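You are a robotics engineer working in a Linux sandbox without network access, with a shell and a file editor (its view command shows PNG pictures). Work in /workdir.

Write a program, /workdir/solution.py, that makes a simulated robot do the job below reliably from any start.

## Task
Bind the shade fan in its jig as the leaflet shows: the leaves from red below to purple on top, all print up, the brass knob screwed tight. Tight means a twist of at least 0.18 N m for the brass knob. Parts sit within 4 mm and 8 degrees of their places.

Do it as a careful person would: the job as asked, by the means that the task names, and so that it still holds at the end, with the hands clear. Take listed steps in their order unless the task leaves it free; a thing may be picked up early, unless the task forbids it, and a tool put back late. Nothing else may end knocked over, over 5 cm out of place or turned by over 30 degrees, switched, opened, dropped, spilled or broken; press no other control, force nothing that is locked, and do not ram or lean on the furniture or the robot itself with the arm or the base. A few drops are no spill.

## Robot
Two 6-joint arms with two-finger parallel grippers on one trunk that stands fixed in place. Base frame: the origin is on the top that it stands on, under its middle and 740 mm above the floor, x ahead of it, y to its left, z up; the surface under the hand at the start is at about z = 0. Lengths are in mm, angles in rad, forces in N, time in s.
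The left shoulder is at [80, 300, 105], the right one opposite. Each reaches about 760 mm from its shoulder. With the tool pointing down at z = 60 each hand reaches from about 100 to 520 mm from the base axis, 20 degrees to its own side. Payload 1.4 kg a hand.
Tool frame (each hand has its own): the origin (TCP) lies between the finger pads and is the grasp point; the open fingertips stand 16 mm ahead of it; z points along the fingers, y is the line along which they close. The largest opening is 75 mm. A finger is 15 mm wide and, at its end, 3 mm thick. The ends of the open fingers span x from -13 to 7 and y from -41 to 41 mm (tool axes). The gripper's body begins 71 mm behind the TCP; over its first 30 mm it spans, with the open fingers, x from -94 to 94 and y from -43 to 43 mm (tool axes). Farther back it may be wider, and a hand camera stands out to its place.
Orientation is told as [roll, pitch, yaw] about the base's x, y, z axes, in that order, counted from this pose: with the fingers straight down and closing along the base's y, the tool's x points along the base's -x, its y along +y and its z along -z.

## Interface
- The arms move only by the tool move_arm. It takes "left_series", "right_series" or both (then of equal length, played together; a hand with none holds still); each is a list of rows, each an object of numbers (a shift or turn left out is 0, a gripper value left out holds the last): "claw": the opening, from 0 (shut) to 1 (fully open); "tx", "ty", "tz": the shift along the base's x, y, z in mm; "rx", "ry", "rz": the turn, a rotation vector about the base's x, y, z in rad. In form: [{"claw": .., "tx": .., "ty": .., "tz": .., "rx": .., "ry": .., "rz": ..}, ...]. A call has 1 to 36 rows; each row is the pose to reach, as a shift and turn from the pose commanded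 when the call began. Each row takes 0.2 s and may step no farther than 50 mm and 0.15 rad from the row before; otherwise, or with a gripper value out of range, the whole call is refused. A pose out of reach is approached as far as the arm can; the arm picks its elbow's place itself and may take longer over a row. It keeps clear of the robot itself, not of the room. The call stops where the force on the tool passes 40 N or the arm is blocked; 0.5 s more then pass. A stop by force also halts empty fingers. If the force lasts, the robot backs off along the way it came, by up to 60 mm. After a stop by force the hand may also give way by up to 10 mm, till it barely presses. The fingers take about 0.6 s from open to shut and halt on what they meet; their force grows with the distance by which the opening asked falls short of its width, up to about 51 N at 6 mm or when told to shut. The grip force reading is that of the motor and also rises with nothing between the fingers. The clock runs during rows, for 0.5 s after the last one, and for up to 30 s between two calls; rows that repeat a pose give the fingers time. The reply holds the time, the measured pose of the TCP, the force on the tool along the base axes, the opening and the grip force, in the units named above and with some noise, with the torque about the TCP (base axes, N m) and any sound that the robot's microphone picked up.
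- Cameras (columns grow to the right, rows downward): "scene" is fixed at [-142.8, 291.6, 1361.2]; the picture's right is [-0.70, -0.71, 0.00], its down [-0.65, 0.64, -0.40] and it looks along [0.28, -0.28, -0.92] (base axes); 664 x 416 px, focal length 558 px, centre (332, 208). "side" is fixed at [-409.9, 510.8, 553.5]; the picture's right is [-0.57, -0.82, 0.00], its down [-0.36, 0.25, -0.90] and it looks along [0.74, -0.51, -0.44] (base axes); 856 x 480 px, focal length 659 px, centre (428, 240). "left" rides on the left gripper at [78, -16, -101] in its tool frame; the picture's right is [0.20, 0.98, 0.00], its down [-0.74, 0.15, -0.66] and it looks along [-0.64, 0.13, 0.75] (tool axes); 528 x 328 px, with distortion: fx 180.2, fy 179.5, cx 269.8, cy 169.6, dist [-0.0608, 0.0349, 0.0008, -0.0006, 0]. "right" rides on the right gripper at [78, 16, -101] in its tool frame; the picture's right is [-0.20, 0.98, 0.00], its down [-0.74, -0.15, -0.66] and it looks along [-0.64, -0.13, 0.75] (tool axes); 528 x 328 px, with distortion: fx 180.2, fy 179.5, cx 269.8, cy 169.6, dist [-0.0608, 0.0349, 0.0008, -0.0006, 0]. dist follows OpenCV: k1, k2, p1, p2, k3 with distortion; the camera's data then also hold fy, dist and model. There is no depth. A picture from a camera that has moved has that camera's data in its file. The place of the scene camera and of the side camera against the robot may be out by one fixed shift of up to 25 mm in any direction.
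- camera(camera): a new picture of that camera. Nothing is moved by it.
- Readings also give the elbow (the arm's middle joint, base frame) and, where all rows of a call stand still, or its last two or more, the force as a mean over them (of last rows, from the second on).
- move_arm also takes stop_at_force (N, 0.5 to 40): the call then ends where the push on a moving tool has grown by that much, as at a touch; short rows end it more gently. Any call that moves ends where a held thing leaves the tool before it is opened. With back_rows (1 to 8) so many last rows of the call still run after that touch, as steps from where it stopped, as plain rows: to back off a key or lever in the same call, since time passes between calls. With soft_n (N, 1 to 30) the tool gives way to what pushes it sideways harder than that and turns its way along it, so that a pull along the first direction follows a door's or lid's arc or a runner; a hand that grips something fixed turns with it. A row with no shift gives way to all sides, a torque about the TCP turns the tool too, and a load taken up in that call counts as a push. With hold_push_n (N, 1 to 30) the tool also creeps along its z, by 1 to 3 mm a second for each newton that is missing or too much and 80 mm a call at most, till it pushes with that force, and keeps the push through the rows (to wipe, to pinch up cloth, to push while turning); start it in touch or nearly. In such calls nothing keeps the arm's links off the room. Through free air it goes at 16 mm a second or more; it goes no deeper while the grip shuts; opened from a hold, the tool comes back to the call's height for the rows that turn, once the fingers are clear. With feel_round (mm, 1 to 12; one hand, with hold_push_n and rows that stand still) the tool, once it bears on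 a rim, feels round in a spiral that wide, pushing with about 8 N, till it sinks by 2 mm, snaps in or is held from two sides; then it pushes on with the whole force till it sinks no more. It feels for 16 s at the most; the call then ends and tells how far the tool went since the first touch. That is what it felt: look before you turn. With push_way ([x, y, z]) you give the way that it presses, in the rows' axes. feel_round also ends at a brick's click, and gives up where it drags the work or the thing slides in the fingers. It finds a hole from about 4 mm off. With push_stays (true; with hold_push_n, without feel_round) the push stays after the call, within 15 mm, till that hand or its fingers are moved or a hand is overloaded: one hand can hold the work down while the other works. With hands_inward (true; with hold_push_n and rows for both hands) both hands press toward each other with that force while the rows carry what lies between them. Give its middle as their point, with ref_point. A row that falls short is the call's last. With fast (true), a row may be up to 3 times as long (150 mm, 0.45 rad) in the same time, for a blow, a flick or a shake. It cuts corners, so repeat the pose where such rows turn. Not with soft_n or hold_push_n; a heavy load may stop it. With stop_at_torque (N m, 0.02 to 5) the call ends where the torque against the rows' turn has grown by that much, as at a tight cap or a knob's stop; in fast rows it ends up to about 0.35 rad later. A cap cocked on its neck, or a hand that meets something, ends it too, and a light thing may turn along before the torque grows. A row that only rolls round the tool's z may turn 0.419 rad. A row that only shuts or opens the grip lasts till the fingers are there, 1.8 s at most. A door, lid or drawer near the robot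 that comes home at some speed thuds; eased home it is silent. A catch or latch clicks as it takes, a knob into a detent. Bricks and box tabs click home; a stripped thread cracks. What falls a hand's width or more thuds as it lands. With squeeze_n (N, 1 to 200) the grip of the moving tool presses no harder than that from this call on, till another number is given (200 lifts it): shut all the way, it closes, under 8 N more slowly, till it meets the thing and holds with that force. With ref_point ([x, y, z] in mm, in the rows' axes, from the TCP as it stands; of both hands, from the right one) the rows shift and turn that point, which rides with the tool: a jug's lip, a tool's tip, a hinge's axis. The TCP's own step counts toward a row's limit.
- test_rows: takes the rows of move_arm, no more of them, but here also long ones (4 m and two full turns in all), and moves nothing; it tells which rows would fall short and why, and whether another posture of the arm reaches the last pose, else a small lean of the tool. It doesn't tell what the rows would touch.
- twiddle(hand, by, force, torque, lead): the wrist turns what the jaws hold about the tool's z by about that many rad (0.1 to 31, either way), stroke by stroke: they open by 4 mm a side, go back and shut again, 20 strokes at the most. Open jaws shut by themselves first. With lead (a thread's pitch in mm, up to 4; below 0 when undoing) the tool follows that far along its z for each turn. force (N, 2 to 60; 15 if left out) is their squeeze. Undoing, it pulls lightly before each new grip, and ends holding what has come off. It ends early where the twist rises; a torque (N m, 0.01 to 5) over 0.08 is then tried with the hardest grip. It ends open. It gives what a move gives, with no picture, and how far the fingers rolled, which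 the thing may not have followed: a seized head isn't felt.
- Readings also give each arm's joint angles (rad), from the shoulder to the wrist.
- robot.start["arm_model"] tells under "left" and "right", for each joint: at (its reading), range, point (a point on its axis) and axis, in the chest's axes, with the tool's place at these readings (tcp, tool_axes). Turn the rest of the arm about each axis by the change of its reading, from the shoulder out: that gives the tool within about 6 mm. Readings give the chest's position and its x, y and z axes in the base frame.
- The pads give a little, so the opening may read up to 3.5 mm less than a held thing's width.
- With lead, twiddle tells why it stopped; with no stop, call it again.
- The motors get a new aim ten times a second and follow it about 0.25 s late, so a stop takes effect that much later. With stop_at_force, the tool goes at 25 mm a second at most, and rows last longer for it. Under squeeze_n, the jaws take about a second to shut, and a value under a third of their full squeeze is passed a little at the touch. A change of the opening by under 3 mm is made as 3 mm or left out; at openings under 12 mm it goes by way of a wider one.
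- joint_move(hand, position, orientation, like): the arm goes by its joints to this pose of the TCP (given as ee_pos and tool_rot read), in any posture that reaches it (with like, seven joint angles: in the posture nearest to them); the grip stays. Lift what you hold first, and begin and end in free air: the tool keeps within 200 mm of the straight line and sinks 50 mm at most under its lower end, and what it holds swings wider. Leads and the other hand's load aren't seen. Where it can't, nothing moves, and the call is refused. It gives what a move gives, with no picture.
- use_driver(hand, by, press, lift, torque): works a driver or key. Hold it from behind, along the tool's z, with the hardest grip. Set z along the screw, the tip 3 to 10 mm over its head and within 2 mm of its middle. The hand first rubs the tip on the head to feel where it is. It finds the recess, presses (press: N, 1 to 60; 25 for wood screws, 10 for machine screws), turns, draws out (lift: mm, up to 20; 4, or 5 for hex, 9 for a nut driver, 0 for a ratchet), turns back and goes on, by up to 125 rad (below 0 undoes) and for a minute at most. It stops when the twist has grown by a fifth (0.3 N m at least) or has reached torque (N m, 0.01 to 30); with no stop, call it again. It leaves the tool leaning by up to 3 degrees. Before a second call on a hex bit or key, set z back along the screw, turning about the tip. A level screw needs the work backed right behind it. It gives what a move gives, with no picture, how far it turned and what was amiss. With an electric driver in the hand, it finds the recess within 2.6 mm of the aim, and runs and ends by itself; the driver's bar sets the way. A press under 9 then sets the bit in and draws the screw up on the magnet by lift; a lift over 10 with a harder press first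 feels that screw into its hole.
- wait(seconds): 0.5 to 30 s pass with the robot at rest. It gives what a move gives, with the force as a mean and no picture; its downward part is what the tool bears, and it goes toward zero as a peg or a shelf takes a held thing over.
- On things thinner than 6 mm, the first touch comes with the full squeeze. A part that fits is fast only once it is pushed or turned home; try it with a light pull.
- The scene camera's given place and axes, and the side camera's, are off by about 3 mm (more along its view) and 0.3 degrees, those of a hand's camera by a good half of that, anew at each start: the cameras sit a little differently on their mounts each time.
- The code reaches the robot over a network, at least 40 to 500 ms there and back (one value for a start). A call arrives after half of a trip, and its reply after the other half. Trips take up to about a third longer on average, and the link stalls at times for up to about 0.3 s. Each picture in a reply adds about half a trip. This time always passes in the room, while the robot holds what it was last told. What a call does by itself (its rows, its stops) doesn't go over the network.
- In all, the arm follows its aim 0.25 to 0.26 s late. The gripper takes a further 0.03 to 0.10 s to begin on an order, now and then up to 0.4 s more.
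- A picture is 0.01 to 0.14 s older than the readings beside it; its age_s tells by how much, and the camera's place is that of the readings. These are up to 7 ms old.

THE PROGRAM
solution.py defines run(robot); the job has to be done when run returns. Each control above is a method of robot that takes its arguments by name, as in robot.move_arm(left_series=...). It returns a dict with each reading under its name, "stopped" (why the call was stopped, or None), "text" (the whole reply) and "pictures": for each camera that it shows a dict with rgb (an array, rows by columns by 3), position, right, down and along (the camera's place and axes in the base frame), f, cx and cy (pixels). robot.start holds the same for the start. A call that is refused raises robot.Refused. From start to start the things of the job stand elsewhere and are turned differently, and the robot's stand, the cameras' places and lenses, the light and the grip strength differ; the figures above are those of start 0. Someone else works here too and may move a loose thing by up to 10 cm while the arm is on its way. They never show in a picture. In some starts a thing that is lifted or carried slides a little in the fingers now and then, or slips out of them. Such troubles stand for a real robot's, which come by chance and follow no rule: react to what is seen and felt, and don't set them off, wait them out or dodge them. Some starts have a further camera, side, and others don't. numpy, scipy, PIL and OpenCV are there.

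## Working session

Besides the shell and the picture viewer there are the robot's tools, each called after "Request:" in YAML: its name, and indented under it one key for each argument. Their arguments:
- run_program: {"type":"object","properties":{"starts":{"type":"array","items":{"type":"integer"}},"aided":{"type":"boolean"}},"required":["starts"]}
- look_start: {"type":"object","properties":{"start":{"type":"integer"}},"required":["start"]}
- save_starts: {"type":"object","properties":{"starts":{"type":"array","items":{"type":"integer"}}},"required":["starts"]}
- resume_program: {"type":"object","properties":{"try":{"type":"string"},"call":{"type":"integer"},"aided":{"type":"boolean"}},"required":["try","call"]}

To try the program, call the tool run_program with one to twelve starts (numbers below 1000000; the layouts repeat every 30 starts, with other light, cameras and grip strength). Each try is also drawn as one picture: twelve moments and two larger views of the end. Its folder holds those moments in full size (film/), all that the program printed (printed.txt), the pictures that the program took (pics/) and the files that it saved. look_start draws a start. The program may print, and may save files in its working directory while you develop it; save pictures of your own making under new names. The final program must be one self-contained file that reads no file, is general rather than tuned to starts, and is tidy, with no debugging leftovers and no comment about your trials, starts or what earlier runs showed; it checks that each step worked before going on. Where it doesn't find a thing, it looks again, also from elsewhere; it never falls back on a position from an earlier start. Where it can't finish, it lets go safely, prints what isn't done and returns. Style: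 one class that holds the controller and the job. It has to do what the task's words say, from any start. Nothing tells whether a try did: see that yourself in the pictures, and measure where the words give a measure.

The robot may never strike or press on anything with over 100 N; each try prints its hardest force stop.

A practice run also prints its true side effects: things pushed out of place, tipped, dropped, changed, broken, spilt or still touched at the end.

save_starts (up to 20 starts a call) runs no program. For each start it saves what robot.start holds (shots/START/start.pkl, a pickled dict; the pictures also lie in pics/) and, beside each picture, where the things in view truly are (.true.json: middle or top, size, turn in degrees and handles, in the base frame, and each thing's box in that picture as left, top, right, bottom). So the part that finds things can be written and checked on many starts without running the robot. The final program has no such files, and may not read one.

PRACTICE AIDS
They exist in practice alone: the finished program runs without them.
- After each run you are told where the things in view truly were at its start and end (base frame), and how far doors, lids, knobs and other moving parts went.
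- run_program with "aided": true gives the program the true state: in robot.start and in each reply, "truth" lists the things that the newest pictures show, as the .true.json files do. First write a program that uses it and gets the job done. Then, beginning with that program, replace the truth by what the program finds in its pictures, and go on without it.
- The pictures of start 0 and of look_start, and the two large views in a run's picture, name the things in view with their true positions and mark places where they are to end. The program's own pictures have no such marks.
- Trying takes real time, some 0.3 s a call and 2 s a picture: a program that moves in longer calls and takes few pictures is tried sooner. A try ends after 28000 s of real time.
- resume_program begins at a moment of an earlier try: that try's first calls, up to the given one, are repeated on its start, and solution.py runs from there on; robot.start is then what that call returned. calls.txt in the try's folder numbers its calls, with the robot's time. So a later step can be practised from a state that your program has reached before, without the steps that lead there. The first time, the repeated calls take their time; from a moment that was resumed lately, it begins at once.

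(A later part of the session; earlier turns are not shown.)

```bash
cd /workdir; cat > tab.py <<'E'
import json,pickle,glob,os
ab={'back cover':'BC','binding jig':'JIG','brass knob':'K','cover rest':'cr','front cover':'FC','leaf rest':'lr','tape cuttings box':'box'}
for s in range(30):
    d=pickle.load(open(f'shots/{s}/start.pkl','rb'))
    P=d['pictures']
    th={}
    L=[]
    for f in sorted(glob.glob(f'shots/{s}/pics/*.true.json')):
        for t in json.load(open(f))['things']:
            k=(t['name'],tuple(t['centre']))
            if k not in th: th[k]=t
    cams=[c for c in ['side'] if c in P]
    print('==',s,cams,[int(x) for x in P['scene']['position']],P['scene']['f'],[int(x) for x in d['left_ee_pos']],[int(x) for x in d['right_ee_pos']])
    print('   ','; '.join(f"{ab.get(t['name'],t['name'].replace(' shade leaf','')[:3])} {int(t['centre'][0])},{int(t['centre'][1])} y{int(t.get('yaw',999))}" for t in sorted(th.values(),key=lambda t:t['name'])))
E
python3 tab.py
```

```text
== 0 ['side'] [-142, 291, 1361] 558.5 [397, 294, 112] [396, -295, 118]
    BC 452,-86 y-94; JIG 237,-124 y168; blu 293,-357 y-114; K 328,0 y-60; cr 452,-86 y-94; FC 204,123 y-94; gre 278,121 y-91; lr 327,-370 y-111; lr 241,122 y-92; lea 612,-141 y-91; ora 362,-383 y-110; pur 431,-409 y-112; red 352,118 y-93; box 575,335 y-90; tea 130,126 y-90; yel 223,-331 y-109
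== 1 ['side'] [63, 119, 1065] 386.7 [399, 294, 121] [394, -295, 121]
    BC 445,-90 y-66; JIG 305,-120 y-90; blu 275,-388 y-111; K 393,-218 y177; cr 412,-90 y-93; FC 258,150 y-89; gre 332,153 y-86; lr 310,-399 y-108; lr 295,151 y-87; lea 609,-120 y-90; ora 346,-410 y-107; pur 416,-433 y-109; red 406,156 y-88; box 575,335 y-90; tea 184,146 y-85; yel 205,-365 y-106
== 2 ['side'] [-149, -297, 1372] 571.5 [393, 295, 122] [160, -540, 123]
    BC 475,-215 y-93; JIG 305,-220 y-90; blu 231,-509 y-77; K 31,-157 y154; FC 284,27 y-91; gre 358,28 y-88; lr 266,-499 y-74; lr 321,27 y-89; ora 302,-488 y-73; pur 373,-468 y-75; red 432,29 y-90; box 575,235 y-90; tea 210,26 y-87; yel 159,-530 y-72
== 3 ['side'] [-2, -339, 1028] 571.5 [397, 295, 105] [396, -295, 119]
    BC 448,-237 y-112; JIG 229,-180 y159; blu 275,-383 y-97; K 256,-560 y151; cr 414,-158 y-94; FC 268,13 y-84; gre 342,23 y-81; lr 312,-386 y-94; lr 305,18 y-82; lea 619,-212 y-90; ora 349,-389 y-93; pur 423,-395 y-95; red 415,33 y-83; box 575,235 y-90; tea 195,3 y-80; yel 202,-378 y-92
== 4 ['side'] [0, 192, 1035] 483.2 [396, 295, 112] [396, -295, 119]
    BC 451,-87 y-100; JIG 305,-120 y-90; blu 292,-372 y-108; K 101,-86 y-74; cr 418,-84 y-82; FC 241,99 y-82; gre 314,111 y-79; lr 327,-381 y-105; lr 278,105 y-80; lea 608,-112 y-88; ora 363,-391 y-104; pur 435,-411 y-106; red 387,124 y-81; box 575,335 y-90; tea 168,86 y-78; yel 220,-352 y-103
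== 5 ['side'] [25, 161, 1038] 406.4 [397, 295, 106] [188, -628, 116]
    BC 182,-127 y53; JIG 305,-170 y-90; blu 262,-438 y-94; K 153,-82 y6; dye 615,-515 y-90; FC 215,65 y-98; gre 288,58 y-95; lr 299,-438 y-91; lr 251,62 y-96; ora 336,-439 y-90; pur 410,-440 y-92; red 362,50 y-97; box 575,285 y-90; tea 141,73 y-94; tea 429,-900 y999; yel 188,-437 y-89
== 6 ['side'] [123, -321, 1390] 550.7 [396, 294, 112] [396, -295, 119]
    BC 466,-165 y89; JIG 305,-120 y-90; blu 271,-416 y-75; K 103,-100 y-116; cr 410,-120 y-90; FC 225,113 y-94; gre 299,110 y-91; lr 306,-404 y-72; lr 262,111 y-92; lea 614,-123 y-88; ora 341,-393 y-71; pur 412,-370 y-73; red 373,107 y-93; box 575,335 y-90; tea 151,115 y-90; yel 200,-438 y-70
== 7 ['side'] [-173, -162, 1394] 571.5 [396, 295, 113] [395, -295, 119]
    BC 350,-130 y86; JIG 255,-170 y-90; blu 220,-455 y-84; K 141,-196 y91; cr 386,-187 y-95; FC 212,104 y-76; gre 283,125 y-73; lr 257,-449 y-81; lr 247,115 y-74; lea 547,-137 y-90; ora 293,-444 y-80; pur 367,-433 y-82; red 354,146 y-75; box 525,285 y-90; tea 141,83 y-72; yel 147,-466 y-79
== 8 ['side'] [55, -253, 1079] 571.5 [397, 295, 103] [397, -295, 123]
    BC 415,-291 y66; JIG 305,-220 y-90; blu 246,-494 y-90; K 454,-133 y-100; cr 406,-231 y-92; FC 264,15 y-104; gre 337,0 y-101; lr 283,-492 y-87; lr 301,8 y-102; lea 606,-238 y-89; ora 320,-490 y-86; pur 394,-486 y-88; red 409,-15 y-103; box 575,235 y-90; tea 192,30 y-100; yel 172,-498 y-85
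== 9 ['side'] [39, 167, 1146] 516.3 [396, 295, 112] [397, -295, 118]
    BC 246,294 y-7; JIG 254,444 y20; blu 286,123 y-95; K 92,171 y-134; cr 410,380 y-90; dye 615,35 y-90; FC 266,631 y-91; gre 340,632 y-88; lr 323,122 y-92; lea 603,386 y-88; ora 360,121 y-91; pur 434,118 y-93; red 414,633 y-90; tea 192,630 y-87; tea 429,-350 y999; yel 212,126 y-90
== 10 ['side'] [62, -430, 1002] 461.6 [397, 294, 112] [397, -296, 119]
    BC 378,-131 y76; JIG 248,-133 y-80; blu 317,-409 y-73; K 100,-133 y-164; cr 429,-118 y-108; dye 615,-465 y-90; FC 243,138 y-110; gre 313,116 y-107; lr 352,-396 y-70; lr 278,127 y-108; ora 387,-384 y-69; pur 456,-359 y-71; red 384,94 y-109; box 575,335 y-90; tea 172,161 y-106; yel 247,-434 y-68
== 11 ['side'] [30, 160, 1034] 426.3 [398, 295, 115] [397, -296, 118]
    BC 162,-52 y68; JIG 305,-120 y-90; blu 282,-346 y-99; K 194,-217 y-56; cr 410,-120 y-90; FC 234,128 y-94; gre 308,125 y-91; lr 319,-349 y-96; lr 271,127 y-92; lea 596,-135 y-86; ora 356,-353 y-95; pur 429,-361 y-97; red 382,123 y-93; box 575,335 y-90; tea 160,130 y-90; yel 209,-338 y-94
== 12 ['side'] [56, -379, 1027] 471.3 [394, 295, 113] [397, -295, 118]
    BC 451,-57 y112; JIG 293,-134 y-99; blu 244,-381 y-100; K 194,-127 y153; cr 422,-126 y-78; dye 615,-465 y-90; FC 214,112 y-87; gre 287,119 y-84; lr 280,-385 y-97; lr 251,116 y-85; ora 317,-390 y-96; pur 390,-399 y-98; red 361,126 y-86; box 575,335 y-90; tea 140,105 y-83; yel 170,-372 y-95
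== 13 ['side'] [27, 108, 1098] 510.7 [189, 628, 111] [397, -295, 119]
    BC 454,350 y-81; JIG 255,295 y172; blu 308,24 y-95; K 96,136 y-103; dye 615,-65 y-90; FC 202,463 y-84; gre 275,473 y-81; lr 238,468 y-82; lr 344,23 y-92; ora 381,21 y-91; pur 455,18 y-93; red 348,483 y-83; box 575,735 y-90; tea 128,453 y-80; tea 429,-450 y999; yel 234,27 y-90
== 14 ['side'] [-234, -130, 1367] 571.5 [396, 295, 113] [397, -295, 119]
    BC 156,-67 y-102; JIG 309,-148 y89; blu 279,-388 y-108; K 193,-244 y-19; cr 410,-120 y-90; FC 262,139 y-89; gre 336,143 y-86; lr 315,-397 y-105; lr 299,141 y-87; lea 601,-92 y-85; ora 350,-407 y-104; pur 422,-427 y-106; red 410,148 y-88; box 575,335 y-90; tea 188,135 y-85; yel 208,-368 y-103
== 15 ['side'] [268, 54, 1158] 362.1 [188, 629, 108] [398, -295, 118]
    BC 448,468 y98; JIG 233,377 y-4; blu 241,216 y-103; K 205,498 y-115; cr 403,401 y-94; dye 615,35 y-90; FC 249,644 y-87; gre 323,651 y-84; lr 286,647 y-85; lr 277,209 y-100; ora 314,202 y-99; pur 386,189 y-101; red 397,657 y-86; tea 176,637 y-83; tea 429,-350 y999; yel 168,229 y-98
== 16 ['side'] [-181, -444, 1318] 571.5 [397, 295, 111] [397, -295, 119]
    BC 428,-113 y-104; JIG 281,-131 y100; blu 254,-408 y-66; K 141,-145 y-164; cr 428,-113 y-104; FC 203,111 y-96; gre 277,106 y-93; lr 287,-391 y-63; lr 240,109 y-94; lea 597,-79 y-89; ora 320,-375 y-62; pur 386,-341 y-64; red 351,102 y-95; box 575,335 y-90; tea 129,116 y-92; yel 188,-442 y-61
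== 17 ['side'] [-223, 445, 759] 571.5 [396, 295, 114] [394, -295, 121]
    BC 424,-170 y-98; JIG 305,-120 y-90; blu 271,-391 y-79; K 187,-208 y19; cr 424,-170 y-98; FC 184,124 y-79; gre 256,141 y-76; lr 307,-382 y-76; lr 220,132 y-77; lea 596,-106 y-88; ora 343,-372 y-75; pur 415,-354 y-77; red 328,158 y-78; box 575,335 y-90; tea 112,107 y-75; yel 200,-409 y-74
== 18 ['side'] [63, 68, 1054] 439.6 [396, 294, 112] [397, -295, 119]
    BC 446,-50 y67; JIG 305,-120 y-90; blu 290,-389 y-92; K 119,-224 y-79; cr 407,-73 y-88; FC 261,152 y-100; gre 334,141 y-97; lr 327,-388 y-89; lr 297,146 y-98; lea 609,-120 y-90; ora 364,-387 y-88; pur 438,-385 y-90; red 407,130 y-99; box 575,335 y-90; tea 188,163 y-96; yel 216,-390 y-87
== 19 ['side'] [35, 185, 1028] 477.9 [398, 295, 117] [396, -295, 119]
    BC 421,-166 y101; JIG 211,-166 y-173; blu 278,-369 y-87; K 222,-46 y-151; cr 434,-166 y-82; FC 207,107 y-100; gre 281,97 y-97; lr 315,-366 y-84; lr 244,102 y-98; lea 586,-98 y-91; ora 352,-362 y-83; pur 425,-355 y-85; red 354,87 y-99; box 575,335 y-90; tea 134,117 y-96; yel 204,-377 y-82
== 20 ['side'] [66, 221, 1019] 480.5 [396, 295, 112] [397, -295, 119]
    BC 406,-194 y-84; JIG 300,-142 y82; blu 279,-385 y-91; K 159,-233 y167; cr 406,-194 y-84; dye 615,-465 y-90; FC 226,123 y-92; gre 300,123 y-89; lr 316,-384 y-88; lr 263,123 y-90; ora 353,-383 y-87; pur 427,-380 y-89; red 374,122 y-91; box 575,335 y-90; tea 152,124 y-88; yel 205,-387 y-86
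== 21 ['side'] [39, 47, 1073] 517.7 [190, 629, 117] [397, -295, 126]
    BC 469,295 y-84; JIG 252,283 y-53; blu 278,40 y-104; K 102,172 y-112; dye 615,-65 y-90; FC 282,527 y-96; gre 356,521 y-93; lr 319,524 y-94; lr 315,33 y-101; ora 351,26 y-100; pur 424,13 y-102; red 430,516 y-95; box 575,735 y-90; tea 208,532 y-92; tea 429,-450 y999; yel 206,54 y-99
== 22 ['side'] [134, -107, 1095] 571.5 [398, 294, 113] [396, -295, 119]
    BC 164,-255 y-87; JIG 305,-220 y-90; blu 233,-511 y-80; K 166,-158 y129; cr 410,-220 y-90; FC 250,21 y-71; gre 319,48 y-68; lr 269,-502 y-77; lr 284,34 y-69; lea 601,-205 y-91; ora 305,-493 y-76; pur 377,-476 y-78; red 388,75 y-70; box 575,235 y-90; tea 181,-6 y-67; yel 161,-528 y-75
== 23 ['side'] [307, -125, 1133] 509.5 [396, 295, 112] [188, -628, 117]
    BC 443,-284 y115; JIG 242,-172 y150; blu 301,-467 y-106; K 475,-130 y-110; dye 615,-565 y-90; FC 237,68 y-101; gre 310,57 y-98; lr 337,-475 y-103; lr 274,62 y-99; ora 373,-484 y-102; pur 445,-501 y-104; red 383,45 y-100; box 575,235 y-90; tea 164,80 y-97; tea 429,-950 y999; yel 229,-450 y-101
== 24 ['side'] [407, 454, 1134] 510.1 [396, 295, 112] [397, -295, 119]
    BC 431,283 y88; JIG 255,307 y-169; blu 294,107 y-95; K 192,418 y-162; cr 424,336 y-94; dye 615,35 y-90; FC 197,661 y-112; gre 266,636 y-109; lr 331,106 y-92; lea 615,434 y-90; ora 368,105 y-91; pur 441,103 y-93; red 336,611 y-111; tea 127,686 y-108; tea 429,-350 y999; yel 220,109 y-90
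== 25 ['side'] [27, 40, 1048] 435.2 [396, 295, 113] [397, -295, 118]
    BC 439,-202 y77; JIG 305,-120 y-90; blu 288,-357 y-96; K 167,-71 y30; cr 421,-127 y-93; FC 254,120 y-93; gre 328,119 y-90; lr 325,-358 y-93; lr 291,119 y-91; lea 609,-117 y-87; ora 362,-360 y-92; pur 436,-364 y-94; red 402,117 y-92; box 575,335 y-90; tea 180,122 y-89; yel 215,-353 y-91
== 26 ['side'] [89, -170, 1414] 571.5 [398, 297, 120] [397, -295, 119]
    BC 400,-261 y-168; JIG 200,-122 y-55; blu 258,-408 y-88; K 60,-166 y-180; cr 382,-180 y-70; FC 239,147 y-113; gre 308,121 y-110; lr 295,-405 y-85; lr 274,134 y-111; lea 614,-136 y-91; ora 332,-402 y-84; pur 406,-396 y-86; red 378,94 y-112; box 575,335 y-90; tea 170,173 y-109; yel 184,-414 y-83
== 27 ['side'] [36, -22, 1034] 507.6 [396, 295, 112] [397, -295, 119]
    BC 420,-33 y91; JIG 195,-37 y-173; blu 249,-360 y-73; K 232,-147 y-32; cr 364,-69 y-97; dye 565,-415 y-90; FC 232,160 y-89; gre 306,164 y-86; lr 284,-347 y-70; lr 269,162 y-87; ora 319,-335 y-69; pur 388,-310 y-71; red 380,168 y-88; box 525,385 y-90; tea 158,156 y-85; yel 179,-385 y-68
== 28 ['side'] [-114, 235, 1293] 571.5 [398, 295, 115] [396, -295, 119]
    BC 201,-187 y-86; JIG 301,-146 y-93; blu 238,-410 y-81; K 454,-270 y-158; cr 410,-120 y-90; dye 615,-465 y-90; FC 290,99 y-85; gre 363,109 y-82; lr 275,-402 y-78; lr 327,104 y-83; ora 311,-394 y-77; pur 383,-379 y-79; red 437,118 y-84; box 575,335 y-90; tea 217,90 y-81; yel 166,-425 y-76
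== 29 ['side'] [80, 367, 1173] 479.4 [396, 295, 113] [397, -295, 119]
    BC 436,377 y-68; JIG 305,380 y-90; blu 235,111 y-115; K 217,405 y171; cr 410,342 y-104; dye 615,35 y-90; FC 176,661 y-119; gre 242,627 y-116; lr 270,98 y-112; lea 612,413 y-89; ora 304,84 y-111; pur 373,56 y-113; red 308,594 y-118; tea 109,694 y-115; tea 429,-350 y999; yel 167,139 y-110
```

```bash
cd /workdir; cat > mont.py <<'E'
import cv2,numpy as np,sys
def mont(files,cols,out,scale=1,labels=None):
    ims=[cv2.imread(f) if isinstance(f,str) else f for f in files]
    ims=[cv2.resize(i,None,fx=scale,fy=scale,interpolation=cv2.INTER_CUBIC if scale>1 else cv2.INTER_AREA) if scale!=1 else i.copy() for i in ims]
    h=max(i.shape[0] for i in ims);w=max(i.shape[1] for i in ims)
    rows=(len(ims)+cols-1)//cols
    M=np.zeros((rows*h,cols*w,3),np.uint8)
    for k,i in enumerate(ims):
        if labels: cv2.putText(i,str(labels[k]),(4,18),cv2.FONT_HERSHEY_SIMPLEX,0.6,(0,255,255),2)
        M[k//cols*h:k//cols*h+i.shape[0],k%cols*w:k%cols*w+i.shape[1]]=i
    cv2.imwrite(out,M)
E
python3 -c "
from mont import *
for j in range(3):
    S=list(range(10*j,10*j+10))[:12]
    mont([f'shots/{s}/pics/000_scene.png' for s in S],3,f'v/m{j}.png',1,S)
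"
```

```text
(no output)
```

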